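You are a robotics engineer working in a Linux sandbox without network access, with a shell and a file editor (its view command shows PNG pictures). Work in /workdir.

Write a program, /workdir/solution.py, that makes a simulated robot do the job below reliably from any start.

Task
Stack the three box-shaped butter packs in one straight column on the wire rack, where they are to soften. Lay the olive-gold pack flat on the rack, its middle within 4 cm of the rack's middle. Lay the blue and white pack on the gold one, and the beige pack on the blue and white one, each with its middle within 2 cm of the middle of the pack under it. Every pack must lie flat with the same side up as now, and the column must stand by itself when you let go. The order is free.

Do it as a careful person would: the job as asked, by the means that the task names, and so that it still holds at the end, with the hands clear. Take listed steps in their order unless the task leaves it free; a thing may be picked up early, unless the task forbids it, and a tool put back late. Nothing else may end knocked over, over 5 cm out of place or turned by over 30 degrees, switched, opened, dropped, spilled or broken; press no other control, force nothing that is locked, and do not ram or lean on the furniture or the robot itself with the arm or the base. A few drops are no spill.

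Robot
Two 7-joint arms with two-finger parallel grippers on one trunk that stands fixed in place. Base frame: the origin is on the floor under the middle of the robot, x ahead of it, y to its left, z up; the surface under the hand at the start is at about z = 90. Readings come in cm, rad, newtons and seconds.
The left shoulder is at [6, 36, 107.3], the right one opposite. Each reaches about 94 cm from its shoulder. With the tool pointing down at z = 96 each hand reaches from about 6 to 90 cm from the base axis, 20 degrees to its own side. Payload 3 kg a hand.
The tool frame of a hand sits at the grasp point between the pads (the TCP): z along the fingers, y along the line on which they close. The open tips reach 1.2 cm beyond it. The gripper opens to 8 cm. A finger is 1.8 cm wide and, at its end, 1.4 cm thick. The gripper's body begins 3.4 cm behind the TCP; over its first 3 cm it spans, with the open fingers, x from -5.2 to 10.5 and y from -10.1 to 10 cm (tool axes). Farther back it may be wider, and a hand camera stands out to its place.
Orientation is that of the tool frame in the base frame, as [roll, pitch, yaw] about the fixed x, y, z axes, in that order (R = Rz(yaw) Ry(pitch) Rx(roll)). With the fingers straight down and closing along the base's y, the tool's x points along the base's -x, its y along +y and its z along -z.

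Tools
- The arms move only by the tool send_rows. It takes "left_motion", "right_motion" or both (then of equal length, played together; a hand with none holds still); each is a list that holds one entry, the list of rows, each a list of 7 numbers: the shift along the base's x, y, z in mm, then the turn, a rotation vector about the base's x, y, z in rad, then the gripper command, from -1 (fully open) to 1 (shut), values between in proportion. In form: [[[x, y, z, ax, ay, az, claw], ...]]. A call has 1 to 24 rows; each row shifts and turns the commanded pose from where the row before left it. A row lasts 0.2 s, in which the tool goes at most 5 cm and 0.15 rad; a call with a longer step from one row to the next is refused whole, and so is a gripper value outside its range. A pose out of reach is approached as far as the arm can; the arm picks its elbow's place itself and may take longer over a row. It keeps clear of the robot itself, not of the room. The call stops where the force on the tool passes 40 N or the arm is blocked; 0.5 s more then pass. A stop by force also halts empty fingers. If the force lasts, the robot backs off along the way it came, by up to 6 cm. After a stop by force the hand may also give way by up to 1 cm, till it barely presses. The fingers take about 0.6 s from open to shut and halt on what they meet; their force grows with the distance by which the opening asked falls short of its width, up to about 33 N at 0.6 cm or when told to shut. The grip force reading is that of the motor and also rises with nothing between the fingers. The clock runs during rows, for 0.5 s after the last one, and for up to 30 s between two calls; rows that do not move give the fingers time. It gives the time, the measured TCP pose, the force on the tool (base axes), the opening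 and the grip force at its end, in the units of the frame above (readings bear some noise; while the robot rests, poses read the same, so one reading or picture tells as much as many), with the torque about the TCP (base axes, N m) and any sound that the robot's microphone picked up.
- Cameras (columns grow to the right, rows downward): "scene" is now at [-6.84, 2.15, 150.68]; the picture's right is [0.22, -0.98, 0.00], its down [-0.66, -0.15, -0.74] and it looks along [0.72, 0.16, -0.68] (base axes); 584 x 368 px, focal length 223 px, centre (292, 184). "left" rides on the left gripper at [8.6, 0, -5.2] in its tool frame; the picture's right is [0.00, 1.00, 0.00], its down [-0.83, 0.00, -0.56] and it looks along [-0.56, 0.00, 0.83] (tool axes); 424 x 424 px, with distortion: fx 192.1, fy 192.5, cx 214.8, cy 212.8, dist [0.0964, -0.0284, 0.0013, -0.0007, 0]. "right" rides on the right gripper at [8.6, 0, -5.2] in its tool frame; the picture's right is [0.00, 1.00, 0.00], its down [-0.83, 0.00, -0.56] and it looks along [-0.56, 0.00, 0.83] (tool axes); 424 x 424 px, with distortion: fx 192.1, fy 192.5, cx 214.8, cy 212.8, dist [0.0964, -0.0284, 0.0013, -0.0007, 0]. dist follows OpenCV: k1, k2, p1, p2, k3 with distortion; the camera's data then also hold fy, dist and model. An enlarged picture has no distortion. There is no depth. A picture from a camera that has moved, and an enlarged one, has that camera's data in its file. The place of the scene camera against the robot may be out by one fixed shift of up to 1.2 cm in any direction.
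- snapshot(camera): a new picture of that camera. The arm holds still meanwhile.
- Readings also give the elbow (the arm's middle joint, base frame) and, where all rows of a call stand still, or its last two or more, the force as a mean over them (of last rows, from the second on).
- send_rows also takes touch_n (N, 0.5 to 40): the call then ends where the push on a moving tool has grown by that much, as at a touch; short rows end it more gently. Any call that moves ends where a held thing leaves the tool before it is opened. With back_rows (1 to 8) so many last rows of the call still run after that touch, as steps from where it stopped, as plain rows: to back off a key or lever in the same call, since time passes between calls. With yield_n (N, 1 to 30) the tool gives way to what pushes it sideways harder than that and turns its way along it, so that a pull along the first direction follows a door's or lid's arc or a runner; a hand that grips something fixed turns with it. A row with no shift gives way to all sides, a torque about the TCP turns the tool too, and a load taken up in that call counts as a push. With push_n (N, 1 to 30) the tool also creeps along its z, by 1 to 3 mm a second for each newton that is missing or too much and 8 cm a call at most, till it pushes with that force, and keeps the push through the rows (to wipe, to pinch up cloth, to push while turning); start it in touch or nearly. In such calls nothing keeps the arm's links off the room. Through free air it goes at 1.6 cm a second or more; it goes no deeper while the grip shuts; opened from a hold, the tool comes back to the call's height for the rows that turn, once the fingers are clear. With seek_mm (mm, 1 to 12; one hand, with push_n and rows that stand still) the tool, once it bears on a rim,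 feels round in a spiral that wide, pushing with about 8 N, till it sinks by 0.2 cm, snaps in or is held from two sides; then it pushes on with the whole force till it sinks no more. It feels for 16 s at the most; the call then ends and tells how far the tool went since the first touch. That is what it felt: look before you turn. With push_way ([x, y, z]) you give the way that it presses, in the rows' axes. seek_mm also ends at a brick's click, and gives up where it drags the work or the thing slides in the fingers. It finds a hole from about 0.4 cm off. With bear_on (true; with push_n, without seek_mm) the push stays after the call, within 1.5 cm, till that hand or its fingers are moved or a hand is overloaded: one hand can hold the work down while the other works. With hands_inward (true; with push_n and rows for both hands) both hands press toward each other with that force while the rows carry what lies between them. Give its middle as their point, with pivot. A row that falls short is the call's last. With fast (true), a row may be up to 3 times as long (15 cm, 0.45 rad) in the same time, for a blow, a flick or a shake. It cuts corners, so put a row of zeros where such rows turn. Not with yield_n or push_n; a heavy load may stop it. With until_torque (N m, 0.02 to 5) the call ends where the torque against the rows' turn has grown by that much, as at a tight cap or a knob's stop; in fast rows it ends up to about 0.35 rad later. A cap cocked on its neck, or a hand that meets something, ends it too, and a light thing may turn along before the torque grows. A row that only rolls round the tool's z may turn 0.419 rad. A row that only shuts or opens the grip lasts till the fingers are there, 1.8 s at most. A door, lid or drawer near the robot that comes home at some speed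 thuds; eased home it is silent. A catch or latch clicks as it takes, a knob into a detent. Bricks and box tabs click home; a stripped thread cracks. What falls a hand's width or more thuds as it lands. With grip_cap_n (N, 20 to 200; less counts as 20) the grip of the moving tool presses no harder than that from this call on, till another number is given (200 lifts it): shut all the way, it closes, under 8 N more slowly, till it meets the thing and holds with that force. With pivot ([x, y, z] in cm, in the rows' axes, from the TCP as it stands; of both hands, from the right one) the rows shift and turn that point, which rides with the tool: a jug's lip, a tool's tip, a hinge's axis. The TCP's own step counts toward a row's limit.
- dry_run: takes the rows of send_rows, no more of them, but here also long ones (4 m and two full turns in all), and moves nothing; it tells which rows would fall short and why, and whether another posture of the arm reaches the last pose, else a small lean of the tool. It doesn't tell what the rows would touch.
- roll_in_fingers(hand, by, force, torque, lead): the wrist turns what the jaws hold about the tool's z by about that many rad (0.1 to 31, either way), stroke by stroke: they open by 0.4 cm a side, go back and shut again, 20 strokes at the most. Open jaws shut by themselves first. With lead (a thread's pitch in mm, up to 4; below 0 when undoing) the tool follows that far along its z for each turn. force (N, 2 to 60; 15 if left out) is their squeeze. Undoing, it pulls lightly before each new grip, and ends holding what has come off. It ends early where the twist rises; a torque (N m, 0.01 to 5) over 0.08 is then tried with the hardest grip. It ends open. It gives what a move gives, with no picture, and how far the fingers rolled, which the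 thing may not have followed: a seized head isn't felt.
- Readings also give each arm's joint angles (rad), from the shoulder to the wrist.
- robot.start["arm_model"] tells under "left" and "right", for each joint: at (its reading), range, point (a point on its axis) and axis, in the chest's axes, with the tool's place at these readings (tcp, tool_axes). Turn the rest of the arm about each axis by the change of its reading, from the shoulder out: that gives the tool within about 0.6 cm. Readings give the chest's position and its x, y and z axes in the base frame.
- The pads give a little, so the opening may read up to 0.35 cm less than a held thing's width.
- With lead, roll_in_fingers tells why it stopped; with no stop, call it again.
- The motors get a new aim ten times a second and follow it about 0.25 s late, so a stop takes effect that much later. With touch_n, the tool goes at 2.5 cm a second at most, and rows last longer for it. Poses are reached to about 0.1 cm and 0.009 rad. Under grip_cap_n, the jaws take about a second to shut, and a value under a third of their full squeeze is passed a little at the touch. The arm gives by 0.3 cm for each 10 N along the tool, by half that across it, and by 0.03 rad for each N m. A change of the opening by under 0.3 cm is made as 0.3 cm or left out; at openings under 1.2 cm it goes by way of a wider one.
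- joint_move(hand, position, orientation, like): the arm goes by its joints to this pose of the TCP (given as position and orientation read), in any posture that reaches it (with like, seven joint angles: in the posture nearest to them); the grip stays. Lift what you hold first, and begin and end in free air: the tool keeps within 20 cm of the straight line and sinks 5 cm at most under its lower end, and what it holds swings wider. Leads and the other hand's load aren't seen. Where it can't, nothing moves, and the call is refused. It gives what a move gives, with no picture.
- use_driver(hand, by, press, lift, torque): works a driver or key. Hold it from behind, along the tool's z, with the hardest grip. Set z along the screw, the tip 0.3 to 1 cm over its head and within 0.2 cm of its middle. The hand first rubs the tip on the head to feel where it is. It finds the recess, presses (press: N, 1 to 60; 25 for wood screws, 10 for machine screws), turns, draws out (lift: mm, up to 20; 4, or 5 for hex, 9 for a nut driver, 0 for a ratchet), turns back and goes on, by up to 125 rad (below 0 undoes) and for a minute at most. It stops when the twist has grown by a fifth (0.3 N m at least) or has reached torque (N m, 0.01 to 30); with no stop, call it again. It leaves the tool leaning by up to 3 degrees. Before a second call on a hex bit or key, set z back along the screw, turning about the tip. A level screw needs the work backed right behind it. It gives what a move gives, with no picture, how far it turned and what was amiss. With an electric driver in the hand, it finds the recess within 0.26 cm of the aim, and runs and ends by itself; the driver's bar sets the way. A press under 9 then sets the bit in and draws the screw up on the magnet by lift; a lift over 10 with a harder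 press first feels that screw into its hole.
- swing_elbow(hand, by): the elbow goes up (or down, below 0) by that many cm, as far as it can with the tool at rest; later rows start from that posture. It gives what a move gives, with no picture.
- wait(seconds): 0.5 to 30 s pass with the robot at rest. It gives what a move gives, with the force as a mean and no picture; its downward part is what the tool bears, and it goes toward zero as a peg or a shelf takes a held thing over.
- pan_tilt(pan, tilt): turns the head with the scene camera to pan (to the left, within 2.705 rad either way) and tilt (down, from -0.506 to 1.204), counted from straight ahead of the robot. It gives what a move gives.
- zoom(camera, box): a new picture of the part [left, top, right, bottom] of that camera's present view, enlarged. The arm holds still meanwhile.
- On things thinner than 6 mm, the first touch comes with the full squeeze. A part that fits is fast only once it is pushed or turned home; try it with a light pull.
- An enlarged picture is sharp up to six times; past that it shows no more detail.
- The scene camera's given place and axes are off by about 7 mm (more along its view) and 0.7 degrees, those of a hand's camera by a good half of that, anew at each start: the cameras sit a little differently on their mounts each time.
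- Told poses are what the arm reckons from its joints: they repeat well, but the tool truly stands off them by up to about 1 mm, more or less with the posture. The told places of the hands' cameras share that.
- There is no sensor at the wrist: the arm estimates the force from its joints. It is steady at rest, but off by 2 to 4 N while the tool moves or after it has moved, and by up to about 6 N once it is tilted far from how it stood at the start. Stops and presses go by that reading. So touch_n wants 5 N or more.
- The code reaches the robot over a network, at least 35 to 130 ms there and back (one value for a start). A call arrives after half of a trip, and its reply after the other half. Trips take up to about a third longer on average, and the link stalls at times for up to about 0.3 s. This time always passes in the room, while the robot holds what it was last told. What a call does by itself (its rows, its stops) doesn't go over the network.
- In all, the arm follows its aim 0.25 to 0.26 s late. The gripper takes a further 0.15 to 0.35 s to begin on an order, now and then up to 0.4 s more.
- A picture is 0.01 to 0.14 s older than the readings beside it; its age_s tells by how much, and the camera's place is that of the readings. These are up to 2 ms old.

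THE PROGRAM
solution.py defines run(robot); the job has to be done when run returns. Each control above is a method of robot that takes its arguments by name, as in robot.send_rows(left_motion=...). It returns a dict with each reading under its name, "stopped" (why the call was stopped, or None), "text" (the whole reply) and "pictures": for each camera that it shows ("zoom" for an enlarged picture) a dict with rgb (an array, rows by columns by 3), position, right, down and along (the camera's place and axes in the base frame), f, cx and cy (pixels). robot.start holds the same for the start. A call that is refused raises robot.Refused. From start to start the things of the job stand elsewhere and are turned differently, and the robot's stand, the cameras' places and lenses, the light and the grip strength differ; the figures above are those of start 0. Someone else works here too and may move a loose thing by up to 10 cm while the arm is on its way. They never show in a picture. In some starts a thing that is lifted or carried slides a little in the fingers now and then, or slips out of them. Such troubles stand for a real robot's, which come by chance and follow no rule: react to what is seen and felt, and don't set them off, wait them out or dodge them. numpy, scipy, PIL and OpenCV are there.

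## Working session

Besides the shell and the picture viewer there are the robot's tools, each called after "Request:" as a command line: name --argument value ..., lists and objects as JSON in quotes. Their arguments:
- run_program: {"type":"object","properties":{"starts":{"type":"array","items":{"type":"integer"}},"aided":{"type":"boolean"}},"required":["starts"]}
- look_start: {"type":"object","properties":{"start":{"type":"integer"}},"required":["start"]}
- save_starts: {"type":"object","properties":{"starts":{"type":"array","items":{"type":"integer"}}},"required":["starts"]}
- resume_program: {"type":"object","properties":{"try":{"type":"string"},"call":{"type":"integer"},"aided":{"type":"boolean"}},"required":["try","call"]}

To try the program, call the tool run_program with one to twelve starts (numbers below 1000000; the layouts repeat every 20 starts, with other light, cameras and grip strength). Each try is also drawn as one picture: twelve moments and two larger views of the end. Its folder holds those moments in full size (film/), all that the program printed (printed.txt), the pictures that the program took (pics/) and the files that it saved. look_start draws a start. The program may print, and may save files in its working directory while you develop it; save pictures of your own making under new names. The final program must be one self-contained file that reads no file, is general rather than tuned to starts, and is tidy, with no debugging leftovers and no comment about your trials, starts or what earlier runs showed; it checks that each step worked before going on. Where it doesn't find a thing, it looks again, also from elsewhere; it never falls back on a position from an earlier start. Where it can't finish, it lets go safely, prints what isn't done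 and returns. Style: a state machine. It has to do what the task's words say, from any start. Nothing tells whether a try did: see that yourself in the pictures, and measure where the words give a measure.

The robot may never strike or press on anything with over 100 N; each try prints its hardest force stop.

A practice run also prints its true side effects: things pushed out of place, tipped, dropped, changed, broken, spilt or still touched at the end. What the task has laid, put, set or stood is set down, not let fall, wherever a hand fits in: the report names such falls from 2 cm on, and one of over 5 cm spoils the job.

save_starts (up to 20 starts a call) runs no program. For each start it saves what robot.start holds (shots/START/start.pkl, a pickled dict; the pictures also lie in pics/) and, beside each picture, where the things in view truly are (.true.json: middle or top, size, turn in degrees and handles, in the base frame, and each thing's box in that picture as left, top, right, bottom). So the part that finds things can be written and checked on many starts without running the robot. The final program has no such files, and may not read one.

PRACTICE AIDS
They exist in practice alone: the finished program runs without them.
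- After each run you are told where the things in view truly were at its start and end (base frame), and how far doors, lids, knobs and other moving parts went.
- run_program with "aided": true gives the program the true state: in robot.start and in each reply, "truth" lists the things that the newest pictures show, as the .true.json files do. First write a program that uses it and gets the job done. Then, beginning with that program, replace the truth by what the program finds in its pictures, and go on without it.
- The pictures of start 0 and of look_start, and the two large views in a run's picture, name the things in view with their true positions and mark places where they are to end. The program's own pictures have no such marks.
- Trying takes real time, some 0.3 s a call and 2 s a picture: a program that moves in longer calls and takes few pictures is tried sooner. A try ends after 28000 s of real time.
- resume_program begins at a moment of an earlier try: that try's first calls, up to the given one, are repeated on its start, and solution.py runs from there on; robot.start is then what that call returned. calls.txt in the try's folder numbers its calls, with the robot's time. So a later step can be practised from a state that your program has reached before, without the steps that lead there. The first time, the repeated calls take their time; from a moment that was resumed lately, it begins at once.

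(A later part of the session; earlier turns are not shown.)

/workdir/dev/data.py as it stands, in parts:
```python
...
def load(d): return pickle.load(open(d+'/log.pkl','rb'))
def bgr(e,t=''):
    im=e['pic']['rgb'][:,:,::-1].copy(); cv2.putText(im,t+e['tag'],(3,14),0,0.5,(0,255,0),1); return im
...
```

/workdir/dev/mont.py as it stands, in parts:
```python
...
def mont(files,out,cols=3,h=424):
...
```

```bash
cd /workdir && ls -la . src dev runs && cat src/a_head.py src/b_vision.py
```

```text
.:
total 44
drwxr-xr-x  8 agent agent 4096 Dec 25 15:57 .
drwxr-xr-x 22 root  root  4096 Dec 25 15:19 ..
drwxr-xr-x  2 agent agent 4096 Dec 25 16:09 dev
drwxr-xr-x  2 agent agent 4096 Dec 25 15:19 pics
drwxr-xr-x 26 agent agent 4096 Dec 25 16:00 runs
drwxr-xr-x 22 agent agent 4096 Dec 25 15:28 shots
-rw-r--r--  1 agent agent 9377 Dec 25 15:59 solution.py
drwxr-xr-x  2 agent agent 4096 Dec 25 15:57 src
drwxr-xr-x  3 agent agent 4096 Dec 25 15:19 start0

dev:
total 19600
drwxr-xr-x 2 agent agent    4096 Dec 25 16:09 .
drwxr-xr-x 8 agent agent    4096 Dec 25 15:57 ..
-rw-r--r-- 1 agent agent   79491 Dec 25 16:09 R.pkl
-rw-r--r-- 1 agent agent      97 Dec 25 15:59 README
-rw-r--r-- 1 agent agent  654656 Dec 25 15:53 S.npy
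-rw-r--r-- 1 agent agent  116998 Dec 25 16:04 a.png
-rw-r--r-- 1 agent agent    9377 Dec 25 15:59 aided.py
-rw-r--r-- 1 agent agent 1262470 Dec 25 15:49 b.png
-rw-r--r-- 1 agent agent    2275 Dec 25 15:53 col.py
-rw-r--r-- 1 agent agent    1999 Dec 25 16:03 col2.py
-rw-r--r-- 1 agent agent     823 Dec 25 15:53 data.py
-rw-r--r-- 1 agent agent    1220 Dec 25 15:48 events.py
-rw-r--r-- 1 agent agent 2851039 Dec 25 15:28 m_left_0.png
-rw-r--r-- 1 agent agent 2814543 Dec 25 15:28 m_left_10.png
-rw-r--r-- 1 agent agent 2671221 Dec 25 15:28 m_right_0.png
-rw-r--r-- 1 agent agent 2590920 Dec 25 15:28 m_right_10.png
-rw-r--r-- 1 agent agent 3451028 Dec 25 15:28 m_scene_0.png
-rw-r--r-- 1 agent agent 3501947 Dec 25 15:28 m_scene_10.png
-rw-r--r-- 1 agent agent     627 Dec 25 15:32 mont.py
-rw-r--r-- 1 agent agent    1094 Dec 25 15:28 summ.py
-rw-r--r-- 1 agent agent    1606 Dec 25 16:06 t_scene.py

runs:
total 104
drwxr-xr-x 26 agent agent 4096 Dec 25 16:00 .
drwxr-xr-x  8 agent agent 4096 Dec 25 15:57 ..
drwxr-xr-x  4 agent agent 4096 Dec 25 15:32 002_start0
drwxr-xr-x  4 agent agent 4096 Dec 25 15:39 003_start0
drwxr-xr-x  4 agent agent 4096 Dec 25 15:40 003_start7
drwxr-xr-x  4 agent agent 4096 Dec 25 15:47 004_start1
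drwxr-xr-x  4 agent agent 4096 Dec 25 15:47 004_start2
drwxr-xr-x  4 agent agent 4096 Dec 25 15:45 004_start3
drwxr-xr-x  4 agent agent 4096 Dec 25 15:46 004_start4
drwxr-xr-x  4 agent agent 4096 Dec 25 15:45 004_start5
drwxr-xr-x  4 agent agent 4096 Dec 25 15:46 004_start6
drwxr-xr-x  4 agent agent 4096 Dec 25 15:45 004_start8
drwxr-xr-x  4 agent agent 4096 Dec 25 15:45 004_start9
drwxr-xr-x  4 agent agent 4096 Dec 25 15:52 005_start0
drwxr-xr-x  4 agent agent 4096 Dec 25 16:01 006_start10
drwxr-xr-x  4 agent agent 4096 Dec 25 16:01 006_start11
drwxr-xr-x  4 agent agent 4096 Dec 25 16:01 006_start12
drwxr-xr-x  4 agent agent 4096 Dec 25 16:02 006_start13
drwxr-xr-x  4 agent agent 4096 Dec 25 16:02 006_start14
drwxr-xr-x  4 agent agent 4096 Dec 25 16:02 006_start15
drwxr-xr-x  4 agent agent 4096 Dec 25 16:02 006_start16
drwxr-xr-x  4 agent agent 4096 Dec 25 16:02 006_start17
drwxr-xr-x  4 agent agent 4096 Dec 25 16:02 006_start18
drwxr-xr-x  4 agent agent 4096 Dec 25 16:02 006_start19
drwxr-xr-x  4 agent agent 4096 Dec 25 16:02 006_start20
drwxr-xr-x  4 agent agent 4096 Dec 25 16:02 006_start27

src:
total 28
drwxr-xr-x 2 agent agent  4096 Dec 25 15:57 .
drwxr-xr-x 8 agent agent  4096 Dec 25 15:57 ..
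-rw-r--r-- 1 agent agent  2512 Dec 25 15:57 a_head.py
-rw-r--r-- 1 agent agent 12413 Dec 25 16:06 b_vision.py
"""Stack the gold, the blue and white, and the beige butter pack on the wire rack.

The head camera finds the packs and the rack; the hand cameras measure a pack before it
is gripped, in the fingers, and against the pack below. A state machine (Job) always works
on the lowest pack that is out of place, so a pack that was moved, slipped or came to lie
badly is simply found and handled again. Lengths are in cm and angles in rad.
"""
import itertools
from dataclasses import dataclass

import cv2
import numpy as np
from scipy.spatial.transform import Rotation

ORDER = ("gold", "blue", "beige")
TABLE_Z = 90.0
PACK_HALF = np.array([5.0, 3.1, 2.0])
RACK_HALF = np.array([20.0, 13.0, 0.9])
UP = np.array([0.0, 0.0, 1.0])
DEG = np.pi / 180


# ------------------------------------------------------------------------------ geometry

def wrap(angle, period=2 * np.pi):
    return (angle + period / 2) % period - period / 2


def unit(vector):
    return vector / max(np.linalg.norm(vector), 1e-9)


def turn_z(angle):
    c, s = np.cos(angle), np.sin(angle)
    return np.array([[c, -s, 0], [s, c, 0], [0, 0, 1]])


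def turn_y(angle):
    c, s = np.cos(angle), np.sin(angle)
    return np.array([[c, 0, s], [0, 1, 0], [-s, 0, c]])


def angle_between(axes_a, axes_b):
    return np.arccos(np.clip((np.sum(axes_a * axes_b) - 1) / 2, -1, 1))


def grid(*values):
    return np.array(list(itertools.product(*values)), float)


@dataclass
class Pose:
    """A place, and the frame's axes as columns. A pack's x is its length, its z its label."""
    centre: np.ndarray
    axes: np.ndarray

    @staticmethod
    def flat(x, y, z, yaw):
        return Pose(np.array([x, y, z], float), turn_z(yaw))

    @property
    def yaw(self):
        return np.arctan2(self.axes[1, 0] - self.axes[0, 1], self.axes[0, 0] + self.axes[1, 1])

    @property
    def tilt(self):
        return np.arccos(np.clip(self.axes[2, 2], -1, 1))

    def __matmul__(self, other):
        return Pose(self.to_outer(other.centre), self.axes @ other.axes)

    def inverse(self):
        return Pose(-self.axes.T @ self.centre, self.axes.T)

    def shifted(self, shift):
        return Pose(self.centre + shift, self.axes)

    def to_outer(self, points):
        return points @ self.axes.T + self.centre

    def to_inner(self, points):
        return (points - self.centre) @ self.axes

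    def apart(self, other):
        """The horizontal distance between the two middles."""
        return np.linalg.norm((self.centre - other.centre)[:2])


# -------------------------------------------------------------------------------- vision

# A colour is (log of green over red, counted from the table's wood; blue over green).
# For each pack: the stretch of colours that its label takes, and that of its plain faces.
COLOURS = {
    "gold": (((0.25, 0.15), (0.32, 0.60)), ((0.14, 0.05), (0.15, 0.36))),
    "blue": (((0.43, 0.89), (0.75, 1.35)), ((0.20, 0.72), (0.32, 0.84))),
    "beige": (((0.33, 0.66), (0.46, 0.90)), ((0.00, 0.45), (0.13, 0.65))),
}
COLOUR_SPREAD = np.array([0.05, 0.08])
UNSEEN = 0.45  # what a hidden part of a model scores: less than a match, more than a miss


def pack_model():
    """Sample points on a pack: per face, and per half edge with the two faces it joins."""
    faces, normals, edges, joins = [], [], [], []
    for axis, sign in itertools.product(range(3), (-1, 1)):
        spots = grid([-0.8, -0.3, 0.3, 0.8], [-0.8, -0.3, 0.3, 0.8])
        faces.append(np.insert(spots, axis, sign, axis=1) * PACK_HALF)
        normals.append(sign * np.eye(3)[axis])
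    for a, b in itertools.combinations(range(6), 2):
        way = np.cross(normals[a], normals[b])
        for half in (-1, 1) if way.any() else ():
            along = half * np.linspace(0.08, 0.88, 5)[:, None]
            edges.append((normals[a] + normals[b] + along * way) * PACK_HALF)
            joins.append((a, b))
    return np.array(faces), np.array(normals), np.array(edges), np.array(joins)


FACES, NORMALS, EDGES, JOINS = pack_model()
LABEL_FACE = 5
FACE_AREAS = PACK_HALF.prod() / (np.abs(NORMALS) @ PACK_HALF)


def ramp(values, low, high):
    return np.clip((values - low) / (high - low), 0, 1)


def disc(size):
    return cv2.getStructuringElement(cv2.MORPH_ELLIPSE, (size, size))


def sample(image, pixels):
    flat = pixels.astype(np.float32).reshape(len(pixels), -1, 2)
    values = cv2.remap(image, flat, None, cv2.INTER_LINEAR, borderMode=cv2.BORDER_CONSTANT)
    return values.reshape(pixels.shape[:-1] + image.shape[2:])


class View:
    """One picture, freed of distortion, with the maps that models are matched against."""

    def __init__(self, picture, shift=0.0):
        self.place = np.array(picture["position"]) + shift
        self.axes = np.array([picture["right"], picture["down"], picture["along"]])
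        self.focal = np.array([picture["f"], picture.get("fy", picture["f"])])
        self.middle = np.array([picture["cx"], picture["cy"]])
        rgb = np.ascontiguousarray(picture["rgb"])
        self.depth = np.full(rgb.shape[:2], 1e3, np.float32)
        if "dist" in picture:
            matrix = np.vstack([np.c_[np.diag(self.focal), self.middle], UP])
            lens = np.array(picture["dist"], float)
            rgb = cv2.undistort(rgb, matrix, lens)
            self.depth[cv2.undistort(np.full_like(rgb[..., 0], 255), matrix, lens) < 255] = 0
        rows, columns = np.indices(rgb.shape[:2])
        self.rays = np.dstack([(np.dstack([columns, rows]) - self.middle) / self.focal,
                               np.ones(rgb.shape[:2])]) @ self.axes
        pixels_per_cm = self.focal[0] * max(-self.axes[2, 2], 0.6) / (self.place[2] - TABLE_Z)
        self._make_maps(rgb.astype(np.float32), disc(2 * int(np.clip(0.28 * pixels_per_cm + 0.5, 2, 5)) + 1))

    def _make_maps(self, rgb, wire):
        red, green, blue = cv2.split(cv2.GaussianBlur(rgb, (0, 0), 0.8) + 8)
        hue = np.log(green / red)
        wood = (red > 50) & (red < 250) & (blue < 0.33 * red) & (hue < -0.33)
        hue -= np.clip(np.median(hue[wood]), -0.65, -0.42) if wood.sum() > 500 else -0.5
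        self.wires = cv2.morphologyEx(blue / red, cv2.MORPH_TOPHAT, wire)
        hue, pale, light = (cv2.morphologyEx(layer, cv2.MORPH_OPEN, wire)
                            for layer in (hue, blue / green, np.log(red + green)))
        self.colour = np.dstack([np.minimum(hue, 0.75), np.minimum(pale, 1.35)])
        self.glare = ramp(light, np.log(380), np.log(460)) * ramp(hue, 0.25, 0.33)
        self.contrast = np.dstack([4 * np.minimum(hue, 0.6), 2 * np.minimum(pale, 1.1), light])

    def likeness(self, stretch):
        """How near each pixel's colour is to a stretch of colours, from 0 to 1."""
        start, end = np.array(stretch) / COLOUR_SPREAD
        off, way = self.colour / COLOUR_SPREAD - start, end - start
        off -= np.clip(off @ way / (way @ way), 0, 1)[..., None] * way
        return ramp(np.linalg.norm(off, axis=-1), 2.0, 0.9).astype(np.float32)

    def project(self, points):
        seen = ((points - self.place) @ self.axes.T).astype(np.float32)
        depth = np.maximum(seen[..., 2], 0.5)
        return seen[..., :2] / depth[..., None] * self.focal + self.middle, depth

    def on_level(self, rays, z):
        return self.place + rays * ((z - self.place[2]) / np.minimum(rays[..., 2], -1e-3))[..., None]

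    def depth_behind(self, blocks):
        """The depth from which on each pixel is hidden by one of the (pose, half size) blocks."""
        depth = self.depth
        for pose, half in blocks:
            start, ways = pose.to_inner(self.place), self.rays @ pose.axes + 1e-9
            a, b = (-half - start) / ways, (half - start) / ways
            enter, leave = np.minimum(a, b).max(-1), np.maximum(a, b).min(-1)
            depth = np.where((enter < leave) & (enter > 0), np.minimum(depth, enter), depth)
        return cv2.erode(depth.astype(np.float32), disc(5))


def placed(points, centres, axes):
    """The points of a model under each of many poses."""
    moved = points.reshape(-1, 3) @ axes.transpose(0, 2, 1) + centres[:, None]
    return moved.reshape((len(centres),) + points.shape)


def agreement(values, weights, shown, unseen):
    """A weighted geometric mean over a model's parts, so that one bad part tells.

    Hidden parts count with the value `unseen`, or not at all if that is None.
    """
    seen = (weights * shown).sum(1) + 1e-6
    logs = (weights * shown * np.log(0.12 + 0.88 * values)).sum(1) + 1e-6 * np.log(0.12)
    if unseen is None:
        return np.exp(logs / seen)
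    total = weights.sum(1) + 1e-6
    return np.exp((logs + (total - seen) * np.log(unseen)) / total)


def mean_where(values, free):
    return (values * free).sum(2) / np.maximum(free.sum(2), 1)


class PackMatch:
    """Scores poses of one pack in one view by the colours of its faces and by its edges."""

    def __init__(self, view, name, blocks=()):
        self.view, self.depth = view, view.depth_behind(blocks)
        self.label, self.plain = (view.likeness(stretch) for stretch in COLOURS[name])
        self.label = np.maximum(self.label, 0.8 * view.glare).astype(np.float32)

    def likelihood(self):
        return cv2.blur(np.maximum(self.label, self.plain), (13, 13)) ** 4

    def __call__(self, centres, axes, width, unseen=UNSEEN):
        """Gives each pose's score, from 0 to 1, and the share of its edges that shows."""
        view = self.view
        to_eye = np.einsum("ni,nij->nj", view.place - centres, axes)[:, None] - NORMALS * PACK_HALF
        facing = (to_eye * NORMALS).sum(-1) / np.linalg.norm(to_eye, axis=-1)

        pixels, depth = view.project(placed(FACES, centres, axes))
        suits = sample(self.plain, pixels)
        suits[:, LABEL_FACE] = sample(self.label, pixels[:, LABEL_FACE])
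        free = sample(self.depth, pixels) > depth
        colour = agreement(mean_where(suits, free), np.maximum(facing, 0) * FACE_AREAS, free.mean(2), unseen)

        pixels, depth = view.project(placed(EDGES, centres, axes))
        way = pixels[:, :, -1:] - pixels[:, :, :1]
        length = np.linalg.norm(way, axis=-1, keepdims=True) + 1e-3
        across = width * way[..., ::-1] * (1, -1) / length
        sides = pixels + across, pixels - across
        free = np.minimum(*(sample(self.depth, side) for side in sides)) > depth
        step = mean_where(np.subtract(*(sample(view.contrast, side) for side in sides)), free[..., None])
        strength = np.linalg.norm(step, axis=-1)
        weights = np.sqrt(length[:, :, 0, 0]) * (facing[:, JOINS].max(-1) > 0.03)
        edges = agreement(strength / (strength + 0.25), weights, free.mean(2), unseen)
        return colour ** 0.4 * edges ** 0.6, (weights * free.mean(2)).sum(1) / (weights.sum(1) + 1e-6)


class RackMatch:
    """Scores poses of the rack: wire along its rim and inside it, none around it."""

    def __init__(self, view, blocks=()):
        self.view, self.depth = view, view.depth_behind(blocks)
        self.wire = ramp(view.wires, 0.03, 0.15)
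        self.mesh = cv2.morphologyEx(self.wire, cv2.MORPH_CLOSE, disc(9))
        steps = np.linspace(-0.92, 0.92, 20)
        sides = np.array([side for sign in (-1, 1) for side in (grid(steps, [sign], [1]), grid([sign], steps, [1]))])
        outward = np.where(np.abs(sides) == 1, sides, 0) * (1, 1, 0)
        self.rim, self.inside, self.outside = (sides * RACK_HALF + by * outward for by in (-0.2, -2.0, 1.8))

    def likelihood(self):
        return cv2.blur(self.mesh, (61, 61)) ** 4

    def __call__(self, centres, axes, width, unseen=UNSEEN):
        points = placed(np.array([self.rim, self.inside, self.outside]), centres, axes)
        pixels, depth = self.view.project(points)
        wire = np.minimum(1.3 * cv2.GaussianBlur(self.wire, (0, 0), width / 2), 1)
        suits = np.concatenate([sample(wire, pixels[:, 0]), sample(self.mesh, pixels[:, 1]),
                                1 - sample(self.mesh, pixels[:, 2])], axis=1)
        free = (sample(self.depth, pixels) > depth).reshape(suits.shape)
        shown = free.mean(2)
        return agreement(mean_where(suits, free), np.ones_like(shown), shown, unseen), shown.mean(1)


@dataclass
class Fit:
    pose: Pose
    score: float  # of the whole model, to compare fits by
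    quality: float  # of the part that shows
    shown: float


def as_arrays(poses):
    return np.array([pose.centre for pose in poses]), np.array([pose.axes for pose in poses])


def fit(match, seeds, spread, frame=np.eye(3), stiffness=0.0):
    """An annealed random search round the seed poses.

    `spread` is how far it looks along and about the axes of `frame`; `stiffness` is what
    the square of each of these six steps costs.
    """
    rng = np.random.default_rng(0)
    spread = np.array(spread, float)
    centres, axes = as_arrays(seeds)

    def poses(seed, steps):
        turns = Rotation.from_rotvec(steps[:, 3:] @ frame.T).as_matrix()
        return centres[seed] + steps[:, :3] @ frame.T, turns @ axes[seed]

    seed = np.arange(900) % len(seeds)
    steps = rng.normal(size=(len(seed), 6)) * spread * 0.6
    steps[:len(seeds)] = 0
    pixels_per_cm = match.view.focal[0] / np.linalg.norm(centres[0] - match.view.place)
    coarse = np.clip(0.3 * pixels_per_cm * spread[:3].max(), 3, 8)
    for progress in np.linspace(0, 1, 8 + 2 * np.count_nonzero(spread)):
        scores = match(*poses(seed, steps), coarse * (1.8 / coarse) ** progress)[0]
        scores -= (stiffness * steps ** 2).sum(1)
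        best = np.argsort(-scores)[:round(30 - 24 * progress)]
        parents = np.resize(best, 240)
        noise = rng.normal(size=(240, 6)) * spread * 0.5 * 0.08 ** progress * rng.random((240, 1))
        noise[:len(best)] = 0
        seed, steps = seed[parents], steps[parents] + noise
    centre, turn = poses(seed[:1], steps[:1])
    quality, shown = match(centre, turn, 2.5, None)
    return Fit(Pose(centre[0], turn[0]), scores[best[0]], quality[0], shown[0])


def search(match, z, rests=(np.eye(3),), spread=(1.5, 1.5, 0, 0, 0, 0.3), places=4):
    """Fits the model, its middle at the height z, at the likeliest places of the whole view."""
    rng = np.random.default_rng(0)
    view = match.view
    spots = view.on_level(view.rays, z)
    near = (np.linalg.norm(spots[..., :2], axis=-1) < 110) & (view.rays[..., 2] < 0)
    odds = (match.likelihood() * near).ravel().astype(float) + 1e-9
    spots = spots.reshape(-1, 3)[rng.choice(odds.size, 3000, p=odds / odds.sum())]
    seeds = [Pose(spot, turn_z(rng.uniform(0, 2 * np.pi)) @ rests[i % len(rests)]) for i, spot in enumerate(spots)]
    left, fits = np.argsort(-match(*as_arrays(seeds), 4.0)[0]), []
    while len(left) and len(fits) < places:
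        close = np.linalg.norm(spots[left] - spots[left[0]], axis=1) < 5
        fits.append(fit(match, [seeds[i] for i in left[close][:20]], spread))
        left = left[~close]
    return sorted(fits, key=lambda found: -found.score)
```

```bash
cd /workdir && cat dev/aided.py dev/data.py dev/mont.py dev/t_scene.py dev/events.py
```

```text
import numpy as np, pickle, time
from dataclasses import dataclass, field
from scipy.spatial.transform import Rotation
PACK=np.array([10,6.2,4.]); ORDER=('gold','blue','beige')
OPEN,SHUT=-1,1
def wrap(a,p=2*np.pi): return (a+p/2)%p-p/2
def tool_axes(heading,lean): return Rotation.from_euler('yz',[-lean,heading]).as_matrix()@np.diag([-1.,1,-1])
LOG=[]
_f=open('log.txt','w')
import builtins
def print(*a): builtins.print(*a,file=_f,flush=True)
class Arm:
    def __init__(s,job,side):
        s.job,s.side=job,side; st=job.robot.start; m=st['arm_model'][side]; pt=np.array(m['point'])
        s.shoulder=pt[0]+st['chest position']
        s.span=np.linalg.norm(pt[3]-pt[1])+np.linalg.norm(pt[5]-pt[3])
        w=np.array(m['tcp'])-pt[5]; z=np.array(m['tool_axes'][2]); s.back=w@z; s.aside=np.linalg.norm(w-s.back*z)
        s.heading=0.; s.lean=0.; s.claw=OPEN
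        s.home=np.array([48,38 if side=='left' else -36,116.])
    @property
    def p(s): return np.array(s.job.r[s.side+'_position'])
    @property
    def R(s): return Rotation.from_euler('xyz',s.job.r[s.side+'_orientation']).as_matrix()
    def bearing(s,p): return np.arctan2(*(p-s.shoulder)[1::-1])
    def slack(s,p,h,l):
        z=tool_axes(h,l)[:,2]; d=p-s.back*z-s.shoulder; a=d@z
        return s.span-np.hypot(a,np.linalg.norm(d-a*z)-s.aside)
    def move(s,p,h=None,l=None,step=3.,**kw):
        h=s.heading if h is None else h; l=s.lean if l is None else l
        p=np.array(p,float); d=p-s.p
        n=int(max(1,np.ceil(np.linalg.norm(d)/step),np.ceil(np.hypot(h-s.heading,l-s.lean)/.12)))
        rows=[]; R=s.R
        for i in range(1,n+1):
            Q=tool_axes(s.heading+(h-s.heading)*i/n,s.lean+(l-s.lean)*i/n)
            rows.append([*(d*10/n),*Rotation.from_matrix(Q@R.T).as_rotvec(),s.claw]); R=Q
        for i in range(0,n,24):
            r=s.job.r=s.job.robot.send_rows(**{s.side+'_motion':[rows[i:i+24]]},**kw)
            if r['stopped']: break
        R=s.R; s.heading+=wrap(np.arctan2(-R[0,1],R[1,1])-h)+h-s.heading; s.lean=float(np.arcsin(-R[2,0]))
        if not r['stopped']: s.heading,s.lean=h,l
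        s.job.log(f'move {s.side} {np.round(p,1)} h{np.degrees(h):.0f} l{np.degrees(l):.0f} err {np.linalg.norm(s.p-p):.2f} stop {str(r["stopped"])[:90]}',s)
        return r['stopped']
    def grip(s,c):
        s.claw=c; s.job.r=s.job.robot.send_rows(**{s.side+'_motion':[[[0]*6+[c]]]}); s.job.log(f'grip {c}',s)
    @property
    def opening(s): return s.job.r[s.side+'_opening']
class Job:
    def __init__(s,robot):
        s.robot=robot; s.r=robot.start; s.arms={k:Arm(s,k) for k in('left','right')}; s.packs={}; s.rack=None; s.last={}
        s.update(s.r)
    def update(s,r):
        P=[t for t in r['truth'] if t['name']=='butter pack']
        if len(P)==3: s.packs=dict(zip(ORDER,P))
        else:
            for t in P:
                k=min(s.packs,key=lambda k:np.linalg.norm(np.subtract(s.packs[k]['centre'],t['centre']))); s.packs[k]=t
        for t in r['truth']:
            if t['name']=='cooling rack' and 'centre' in t: s.rack=t
        return len(P)
    def log(s,m,arm=None):
        n=s.update(s.r); out=f"{s.r['clock']:6.1f} {m} n{n}"
        if arm: out+=f" el {s.r[arm.side+'_elbow']} op {arm.opening} F {s.r[arm.side+'_ft_force']}"
        for k,t in {**s.packs,'rack':s.rack}.items():
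            v=(*t['centre'],t.get('yaw'),t.get('tilt'))
            if k not in s.last or np.abs(np.subtract(s.last[k][:3],v[:3])).max()>.25 or abs(s.last[k][3]-v[3])>2 or abs(s.last[k][4]-v[4])>1:
                out+=f'\n          {k} {v}'
                if arm and k!='rack': out+=f" in tool {np.round(arm.R.T@(np.array(t['centre'])-arm.p),1)}"
                out+=' '+str({a:b for a,b in t.items() if a not in('name','centre','size','yaw','tilt','foot_top_z','box')} or '')
            s.last[k]=v
        extra=[l for l in s.r['text'].split('\n') if not l.startswith(('left','right','chest','head','clock','taken','stopped')) and 'times;' not in l]
        print(out,*extra)
    def shot(s,cam,tag):
        if cam=='scene':
            sc=s.scene; P=np.array([[x,y,92] for x in(38,100) for y in(-28,40)])-sc['position']
            uv=np.c_[P@sc['right'],P@sc['down']]/(P@sc['along'])[:,None]*sc['f']+[sc['cx'],sc['cy']]
            r=s.robot.zoom(camera='scene',box=[*map(int,uv.min(0)),*map(int,uv.max(0))]); pic=r['pictures']['zoom']
        else:
            r=s.robot.snapshot(camera=cam); pic=r['pictures'][cam]
        s.r={**s.r,**r}; s.log(f'shot {cam} {tag}')
        LOG.append(dict(cam=cam,tag=tag,pic=pic,packs=dict(s.packs),rack=s.rack,r={k:v for k,v in s.r.items() if k.startswith(('left_','right_','clock'))}))
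    def options(s,c,yaw,arms=None):
        for arm in arms or s.arms.values():
            b=arm.bearing(c)
            for h in (yaw,yaw+np.pi):
                h=b+wrap(h-b)
                if abs(h-b)<np.radians(105): yield arm,h
    def grasp_point(s,c,l): return c+[0,0,0.3+0.7*l/0.35]
    def comfort(s,arm,c,h,l):
        g=s.grasp_point(c,l); return min(arm.slack(g,h,l),arm.slack(g-8*tool_axes(h,l)[:,2],h,l))
    def best(s,c,yaw,tc,tyaws):
        out=[]
        for arm,h in s.options(c,yaw):
            for ty in tyaws:
                for _,h2 in s.options(tc,ty,[arm]):
                    for l in np.radians([0,10,20]):
                        m=min(s.comfort(arm,c,h,l),s.comfort(arm,tc,h2,l))
                        if m>0: out.append((l*2+abs(h-h2)*.3+3*max(0,2-m),arm.side,h,h2,l,m))
        return min(out) if out else None
    def park(s,arm):
        if np.linalg.norm(arm.p-arm.home)>1:
            arm.move(arm.home,0,0,step=4.5)
            print('elbow before',s.r[arm.side+'_elbow'],s.r[arm.side+'_joint angles'])
            if abs(s.r[arm.side+'_joint angles'][2])>0.3:
                try: s.r=s.robot.joint_move(hand=arm.side,position=list(arm.home),orientation=[np.pi,0,np.pi],like=[0,-0.2,0,2,0,1.3,0])
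                except s.robot.Refused as e: print('refused',e)
                s.log('joint_move',arm); print('elbow after',s.r[arm.side+'_elbow'],s.r[arm.side+'_joint angles'])
    def run(s):
        s.robot.pan_tilt(pan=0.08,tilt=0.68); s.scene=s.robot.snapshot(camera='scene')['pictures']['scene']
        for a in s.arms.values(): s.park(a)
        for it in range(12):
            s.shot('scene','survey')
            under=s.rack; todo=None
            for i,k in enumerate(ORDER):
                t=s.packs[k]; d=np.subtract(t['centre'],under['centre'])
                if np.hypot(*d[:2])>(2.5 if i==0 else 1) or abs(t['centre'][2]-(93.8+4*i))>.6: todo=k; break
                under=t
            if todo is None: print('DONE'); break
            t=s.packs[todo]; c=np.array(t['centre']); yaw=np.radians(t['yaw']); tc=np.r_[under['centre'][:2],93.8+4*i]
            if t['tilt']>30: print('TUMBLED',t); break
            plan=s.best(c,yaw,tc,[np.radians(under['yaw'])] if i else [np.radians(int(s.robot.start['left_position'][0]*100)%5*10+50)])
            relay=False
            if plan is None or plan[0]>3:
                relay=True; tc=np.array([56,min(c[1],s.rack['centre'][1]-24),92]); plan=s.best(c,yaw,tc,[np.pi/2])
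            print('PLAN',todo,relay,plan)
            if plan is None: break
            _,side,h,h2,l,m=plan; arm=s.arms[side]
            for a in s.arms.values():
                if a is not arm: s.park(a)
            z=tool_axes(h,l)[:,2]; g=s.grasp_point(c,l)
            up=g-8*z; hi=up+[0,0,8]
            while arm.slack(hi,h,l)<1: hi[:2]-=[np.cos(arm.bearing(hi)),np.sin(arm.bearing(hi))]
            arm.move(hi,h,l,step=4); s.shot(side,'high '+todo)
            arm.move(up); s.shot(side,'hover '+todo)
            if np.linalg.norm(np.array(s.packs[todo]['centre'])-c)>.4: print('MOVED'); arm.move(hi); s.park(arm); continue
            if arm.move(g,touch_n=8): arm.move(up); arm.move(hi); s.park(arm); continue
            s.shot(side,'around '+todo)
            arm.grip(SHUT); s.shot(side,'gripped '+todo)
            off=g-c; z2=tool_axes(h2,l)[:,2]; tg=tc+off
            def lost():
                if arm.opening<5.5:
                    print('LOST'); arm.grip(OPEN); arm.move(arm.p-8*arm.R[:,2]); s.shot(side,'lost2 '+todo); s.park(arm); return True
            arm.move(g-5.5*z,step=2)
            if lost(): continue
            pass
            way=g-tg; way[2]=0; stage=tg+way/np.linalg.norm(way)*12+[0,0,3.3]; stage[2]=max(stage[2],arm.p[2])
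            arm.move(stage,h2,l,step=2.5)
            if lost(): continue
            pass
            arm.move(tg+[0,0,3.3],step=2.5)
            if lost(): continue
            arm.move(tg+[0,0,1.5],step=2.5)
            if lost(): continue
            s.shot(side,'above '+todo)
            if i==0: s.shot('scene','above '+todo)
            if not relay:
                under=s.packs[ORDER[i-1]] if i else s.rack
                d=np.r_[np.subtract(under['centre'],s.packs[todo]['centre'])[:2],0]
                if np.linalg.norm(d)>.3: print('CORRECT',d); arm.move(arm.p+d)
            arm.move(arm.p-[0,0,3],touch_n=6)
            arm.grip(OPEN); arm.move(arm.p-8*z2); s.shot(side,'placed '+todo)
            hi=arm.p+[0,0,5]
            while arm.slack(hi,h2,l)<1: hi[:2]-=[np.cos(arm.bearing(hi)),np.sin(arm.bearing(hi))]
            arm.move(hi)
            s.park(arm)
def run(robot):
    try: Job(robot).run()
    finally:
        pickle.dump(LOG,open('log.pkl','wb'))
import pickle,glob,numpy as np,cv2,sys
sys.path.insert(0,'/workdir/dev')
from mont import mont
def load(d): return pickle.load(open(d+'/log.pkl','rb'))
def bgr(e,t=''):
    im=e['pic']['rgb'][:,:,::-1].copy(); cv2.putText(im,t+e['tag'],(3,14),0,0.5,(0,255,0),1); return im
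from scipy.spatial.transform import Rotation
HALF=np.array([5,3.1,2.])
def proj(p,P):
    d=np.asarray(P)-p['position']; z=d@p['along']; x=d@p['right']/z; y=d@p['down']/z
    if 'dist' in p:
        k1,k2,p1,p2,k3=p['dist']; r=x*x+y*y; f=1+k1*r+k2*r*r
        x,y=x*f+2*p1*x*y+p2*(r+2*x*x),y*f+p1*(r+2*y*y)+2*p2*x*y
    return np.stack([x*p['f']+p['cx'],y*p.get('fy',p['f'])+p['cy']],-1)
def alldata(pat='runs/00[34]_*'):
    for d in sorted(glob.glob(pat)):
        if glob.glob(d+'/log.pkl'):
            for i,e in enumerate(load(d)): yield d,i,e
import sys,cv2,numpy as np,os
def mont(files,out,cols=3,h=424):
    ims=[]
    for f in files:
        im=cv2.imread(f) if isinstance(f,str) else f
        im=cv2.resize(im,(int(im.shape[1]*h/im.shape[0]),h),interpolation=cv2.INTER_AREA)
        if isinstance(f,str): cv2.putText(im,os.path.basename(f)[:-4],(3,14),0,0.5,(0,255,0),1)
        ims.append(im)
    rows=[np.hstack(ims[i:i+cols]) for i in range(0,len(ims),cols)]
    w=max(r.shape[1] for r in rows)
    cv2.imwrite(out,np.vstack([np.pad(r,((0,0),(0,w-r.shape[1]),(0,0))) for r in rows]))
if __name__=='__main__':
    mont(sys.argv[3:],sys.argv[1],int(sys.argv[2]))
from data import *
import time,multiprocessing as mp
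cv2.setNumThreads(1)
exec(open('src/a_head.py').read()+open('src/b_vision.py').read())
def tp(t): return Pose.flat(*t['centre'],np.radians(t['yaw']))
def one(d):
  R=[]
  for i,e in enumerate(load(d)):
    if e['tag']!='survey': continue
    v=View(e['pic']); blocks=[]
    T=tp(e['rack']); 
    for k in ORDER[::-1]+('rack',):
        T=tp(e['packs'][k] if k!='rack' else e['rack'])
        F=search(PackMatch(v,k,blocks),T.centre[2]) if k!='rack' else search(RackMatch(v,blocks),90.9,spread=(3,3,0,0,0,.3),places=2)
        f=F[0]; blocks.append((f.pose,PACK_HALF)); dd=f.pose.centre-T.centre
        other=[g for g in F if g.pose.apart(T)>6]
        R.append((d[5:],i,k,*dd[:2],wrap(f.pose.yaw-T.yaw,np.pi)/DEG,f.score,f.quality,f.shown,max([g.score for g in other]+[0]),max([g.quality for g in other]+[0])))
  return R
if __name__=='__main__':
    R=sum(mp.Pool(2).map(one,sorted(glob.glob('runs/00[346]_*'))),[]); pickle.dump(R,open('dev/R.pkl','wb'))
    for k in ORDER+('rack',):
        A=np.array([r[3:] for r in R if r[2]==k])
        for cov in(0,1):
            B=A[(A[:,5]<.8)==cov]
            if len(B): print(k,'covered' if cov else 'open',len(B),'score',np.percentile(B[:,3],[0,5,50]).round(2),'qual',np.percentile(B[:,4],[0,5,50]).round(2),'false score',np.percentile(B[:,6],[50,95,100]).round(2),'false q',np.percentile(B[:,7],[50,95,100]).round(2))
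    for r in R:
        med=np.median([q[3:5] for q in R if q[0]==r[0]],0)
        if np.hypot(*(r[3:5]-med))>1.1 or abs(r[5])>4: print(*r[:3],(r[3:5]-med).round(1),np.round(r[5:],2))
import sys,re,glob,numpy as np
for d in sys.argv[1:]:
    f=glob.glob(d+'/log.txt') or [d+'/printed.txt']
    L=open(f[0]).read().split('\n'); print('##',d); head=''; pos={}; held=None; tool=None; prev=''
    for l in L:
        if re.match(r'\s*\d+\.\d ',l):
            prev,head=head,re.sub(r' el \[.*?\]| F \[.*?\]| stop None|n\d|stopped in|the force on the tool','',l)[:120]
            if 'gripped' in l: held=l.split()[4]; tool=None
            if 'grip -1' in l: held=None
            if 'sound' in l or 'left the' in l or 'slip' in l: print('   !',l[:250])
        elif l.startswith('          '):
            m=re.match(r'\s*(\w+) \((.*?)\)(?: in tool \[(.*?)\])?',l); k=m[1]; v=np.array(eval(m[2]),float)
            if k==held:
                if m[3]:
                    t=np.array(m[3].split(),float)
                    if tool is not None and (np.abs(t-tool).max()>.25) or v[4]>1: print('   slide',k,tool,t,v,'|',head)
                    tool=t
            elif k in pos and np.abs(v-pos[k])[:3].max()>.5: print('   moved',k,pos[k],v,'|',head)
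            pos[k]=v
        elif l.startswith(('LOST','MOVED','TUMB','DONE','CORR','refused')) or (l.startswith('PLAN') and 'True' in l): print('  ',l[:16])
```

```bash
cd /workdir && cat > dev/v1.py <<'E'
from data import *
d=sys.argv[1]; L=load(d)
ims=[bgr(e,str(i)+' ') for i,e in enumerate(L) if e['cam']!='scene'][:18]
mont(ims,'dev/a.png',6,320)
E
python3 dev/v1.py runs/006_start12; cat runs/006_start12/log.txt | head -70; cat shots/0/pics/000_scene.true.json | head -c 2500
```

```text
   3.0 move left [ 48.  38. 116.] h0 l0 err 0.05 stop None n3 el [-0.1, 37.09, 139.39] op 8.01 F [0.9, -0.8, -2.0]
          gold (51.0, -10.0, 92.0, -90.0, 0) in tool [ -3.  -47.9  24.1] 
          blue (64.0, -10.0, 92.0, -90.0, 0) in tool [-16.  -47.9  24.2] 
          beige (77.0, -10.0, 92.0, -90.0, 0) in tool [-29.  -47.9  24.2] 
          rack (70.9, 15.5, 90.9, -6.0, 0) 
elbow before [-0.1, 37.09, 139.39] [0.059, -0.443, -0.093, 2.293, -0.038, 1.288, -0.014]
   4.2 move right [ 48. -36. 116.] h0 l0 err 0.11 stop None n3 el [-0.2, -36.41, 139.39] op 8.01 F [-1.4, -1.5, -0.2]
elbow before [-0.2, -36.41, 139.39] [0.026, -0.445, -0.024, 2.297, -0.01, 1.285, 0.009]
   4.2 shot scene survey n3
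PLAN gold False (np.float64(0.10471975511965971), 'left', np.float64(-1.5707963267948966), np.float64(-1.9198621771937623), np.float64(0.0), np.float64(10.689664482559955))
   7.8 move left [ 51.  -10.  108.3] h-90 l0 err 0.15 stop None n3 el [19.1, 25.41, 135.3] op 8.01 F [-1.1, 1.1, -0.2]
   7.8 shot left high gold n3
   9.2 move left [ 51.  -10.  100.3] h-90 l0 err 0.04 stop None n3 el [20.8, 24.5, 134.09] op 8.01 F [0.0, 0.5, -0.1]
   9.2 shot left hover gold n3
  13.2 move left [ 51.  -10.   92.3] h-90 l0 err 0.05 stop None n3 el [23.1, 22.99, 131.91] op 8.01 F [-0.8, -1.0, 0.2]
  13.2 shot left around gold n3
  15.1 grip 1 n3 el [23.1, 22.99, 131.91] op 6.18 F [-1.1, 0.1, 0.1]
  15.1 shot left gripped gold n3
  16.4 move left [ 51.  -10.   97.8] h-90 l0 err 0.05 stop None n3 el [21.5, 24.11, 133.51] op 6.18 F [1.3, 0.1, -4.0]
          gold (51.0, -10.0, 97.6, -90.0, 0) in tool [-0.  -0.   0.3] 
  18.9 move left [63.5  6.  97.8] h-110 l0 err 0.04 stop None n3 el [24.6, 29.09, 133.22] op 6.18 F [-0.5, -0.3, -4.0]
          gold (63.6, 6.1, 97.6, -110.0, 0) in tool [0.1 0.  0.2] 
  20.7 move left [70.9 15.5 97.4] h-110 l0 err 0.11 stop None n3 el [27.8, 31.01, 131.11] op 6.18 F [0.2, 0.5, -4.0]
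          gold (70.9, 15.5, 97.0, -110.0, 1) in tool [0.  0.  0.3] 
  21.7 move left [70.9 15.5 95.6] h-110 l0 err 0.09 stop None n3 el [28.2, 31.01, 130.71] op 6.18 F [0.1, -0.7, -3.3]
          gold (70.9, 15.5, 95.4, -110.0, 0) in tool [ 0.  -0.   0.3] 
  21.7 shot left above gold n3
  21.7 shot scene above gold n3
  23.7 move left [70.9 15.5 92.7] h-110 l0 err 1.39 stop stopped in row 1 (left hand): the force on the tool changed by as much as was asked; the c n3 el [28.71, 30.91, 130.21] op 6.18 F [-1.0, -0.4, -2.7]
          gold (71.0, 15.5, 93.8, -110.0, 0) in tool [0.  0.1 0.3] 
  24.7 grip -1 n3 el [28.71, 30.91, 130.21] op 7.98 F [-1.3, -0.4, -0.5]
  26.0 move left [ 70.9  15.5 102.1] h-110 l0 err 0.03 stop None n3 el [26.68, 31.29, 132.09] op 7.98 F [0.3, -0.8, -0.7]
  26.0 shot left placed gold n3
  27.2 move left [ 70.9  15.5 107.1] h-110 l0 err 0.05 stop None n3 el [25.78, 31.41, 132.79] op 7.98 F [-0.4, 0.8, -0.6]
  31.0 move left [ 48.  38. 116.] h0 l0 err 0.07 stop None n3 el [0.11, 35.32, 139.4] op 7.98 F [0.9, -0.4, -1.4]
elbow before [0.11, 35.32, 139.4] [-0.082, -0.438, 0.024, 2.29, 0.017, 1.292, -0.066]
  31.0 shot scene survey n3
PLAN blue False (np.float64(0.10471975511965985), 'left', np.float64(-1.5707963267948963), np.float64(-1.9198621771937625), np.float64(0.0), np.float64(5.282288576743142))
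  34.8 move left [ 64.  -10.  108.3] h-90 l0 err 0.06 stop None n3 el [28.19, 22.12, 126.69] op 7.98 F [-0.6, 0.0, -1.2]
  34.8 shot left high blue n3
  36.2 move left [ 64.  -10.  100.3] h-90 l0 err 0.16 stop None n3 el [28.92, 22.49, 126.19] op 7.98 F [0.5, 0.3, -0.7]
  36.2 shot left hover blue n3
  40.2 move left [ 64.  -10.   92.3] h-90 l0 err 0.07 stop None n3 el [30.21, 21.9, 124.07] op 7.98 F [-0.3, -0.1, 0.1]
  40.2 shot left around blue n3
  42.1 grip 1 n3 el [30.21, 21.9, 124.07] op 6.18 F [-1.1, 0.9, 1.3]
  42.1 shot left gripped blue n3
  43.5 move left [ 64.  -10.   97.8] h-90 l0 err 0.04 stop None n3 el [29.29, 22.2, 125.6] op 6.18 F [0.1, -0.8, -4.1]
          blue (64.0, -10.0, 97.5, -90.0, 0) in tool [ 0.  -0.   0.3] 
  45.4 move left [ 67.8   3.9 101.4] h-110 l0 err 0.10 stop None n3 el [28.02, 29.19, 130.39] op 6.18 F [-0.4, 0.2, -3.7]
          blue (67.8, 3.9, 101.1, -110.0, 0) in tool [0.  0.  0.2] 
  47.1 move left [ 71.   15.5 101.4] h-110 l0 err 0.12 stop None n3 el [27.59, 32.99, 131.61] op 6.18 F [-0.5, 0.4, -3.8]
          blue (71.1, 15.6, 101.2, -110.0, 0) in tool [0.  0.  0.2] 
  48.0 move left [71.  15.5 99.6] h-110 l0 err 0.08 stop None n3 el [27.8, 33.0, 131.4] op 6.18 F [-0.6, -0.5, -1.8]
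          blue (71.0, 15.5, 99.4, -110.0, 0) in tool [0.  0.  0.3] 
  48.0 shot left above blue n3
  49.8 move left [70.9 15.5 96.6] h-110 l0 err 1.41 stop stopped in row 1 (left hand): the force on the tool changed by as much as was asked; the c n3 el [28.2, 33.0, 130.99] op 6.18 F [0.0, 0.2, -2.3]
          blue (71.0, 15.5, 97.8, -110.0, 0) in tool [0.  0.  0.3] 
  50.8 grip -1 n3 el [28.2, 33.0, 130.99] op 7.98 F [-0.1, 0.2, 0.3]
  52.1 move left [ 71.   15.5 106.1] h-110 l-0 err 0.04 stop None n3 el [26.71, 32.98, 132.41] op 7.98 F [0.9, 0.3, -0.9]
  52.1 shot left placed blue n3
  53.2 move left [ 70.9  15.5 111. ] h-110 l-0 err 0.06 stop None n3 el [26.0, 32.81, 132.88] op 7.98 F [0.3, 0.5, -0.3]
  57.3 move left [ 48.  38. 116.] h0 l0 err 0.12 stop None n3 el [0.41, 33.11, 139.4] op 7.98 F [-0.3, -0.5, -0.9]
elbow before [0.41, 33.11, 139.4] [-0.257, -0.44, 0.175, 2.285, 0.08, 1.3, -0.117]
  57.3 shot scene survey n3
PLAN beige False (np.float64(0.8028514559173915), 'right', np.float64(1.5707963267948961), np.float64(1.2217304763960306), np.float64(0.3490658503988659), np.float64(2.290820444899822))
  60.9 move right [ 77.  -12.7 108.5] h90 l20 err 0.15 stop None n3 el [30.39, -31.21, 128.51] op 8.01 F [-2.0, -4.1, 1.0]
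  60.9 shot right high beige n3
  62.2 move right [ 77.  -12.7 100.5] h90 l20 err 0.08 stop None n3 el [31.19, -31.2, 127.51] op 8.01 F [-1.4, -3.2, 2.2]
  62.2 shot right hover beige n3
  66.2 move right [ 77. -10.  93.] h90 l20 err 0.05 stop None n3 el [33.01, -29.78, 124.6] op 8.01 F [-2.0, -5.2, 1.0]
{"time_s": 0.0, "things": [{"name": "butter pack", "centre": [56.0, -10.0, 92.0], "size": [10.0, 6.2, 4.0], "yaw": -90.0, "tilt": 0, "foot_top_z": [90.0, 94.0], "box": [346, 181, 375, 203]}, {"name": "cooling rack", "top": [75.4, 14.4, 91.8], "size": [38.0, 24.0], "yaw": 7.0}, {"name": "butter pack", "centre": [69.0, -10.0, 92.0], "size": [10.0, 6.2, 4.0], "yaw": -90.0, "tilt": 0, "foot_top_z": [90.0, 94.0], "box": [347, 161, 374, 180]}, {"name": "butter pack", "centre": [82.0, -10.0, 92.0], "size": [10.0, 6.2, 4.0], "yaw": -90.0, "tilt": 0, "foot_top_z": [90.0, 94.0], "box": [349, 144, 373, 162]}, {"name": "clear cake box", "centre": [60.2, 41.2, 91.8], "size": [12.8, 15.2, 3.6], "yaw": -60.0, "tilt": 0, "foot_top_z": [90.0, 93.6], "box": [219, 150, 254, 179]}, {"name": "cooling rack", "centre": [75.4, 14.4, 90.9], "size": [40.0, 26.0, 1.8], "yaw": 7.0, "tilt": 0, "foot_top_z": [90.0, 91.8], "box": [270, 130, 335, 187]}, {"name": "cake box lid", "centre": [74.1, 49.2, 94.3], "handles": [[80.1, 52.6, 98.3]], "moves": "turns", "axis": [-0.5, 0.87, 0.0], "pivot": [67.1, 45.1, 93.6], "now": 162.0, "shut_open": [0.0, 162.0], "box": [214, 124, 246, 153]}]}
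```

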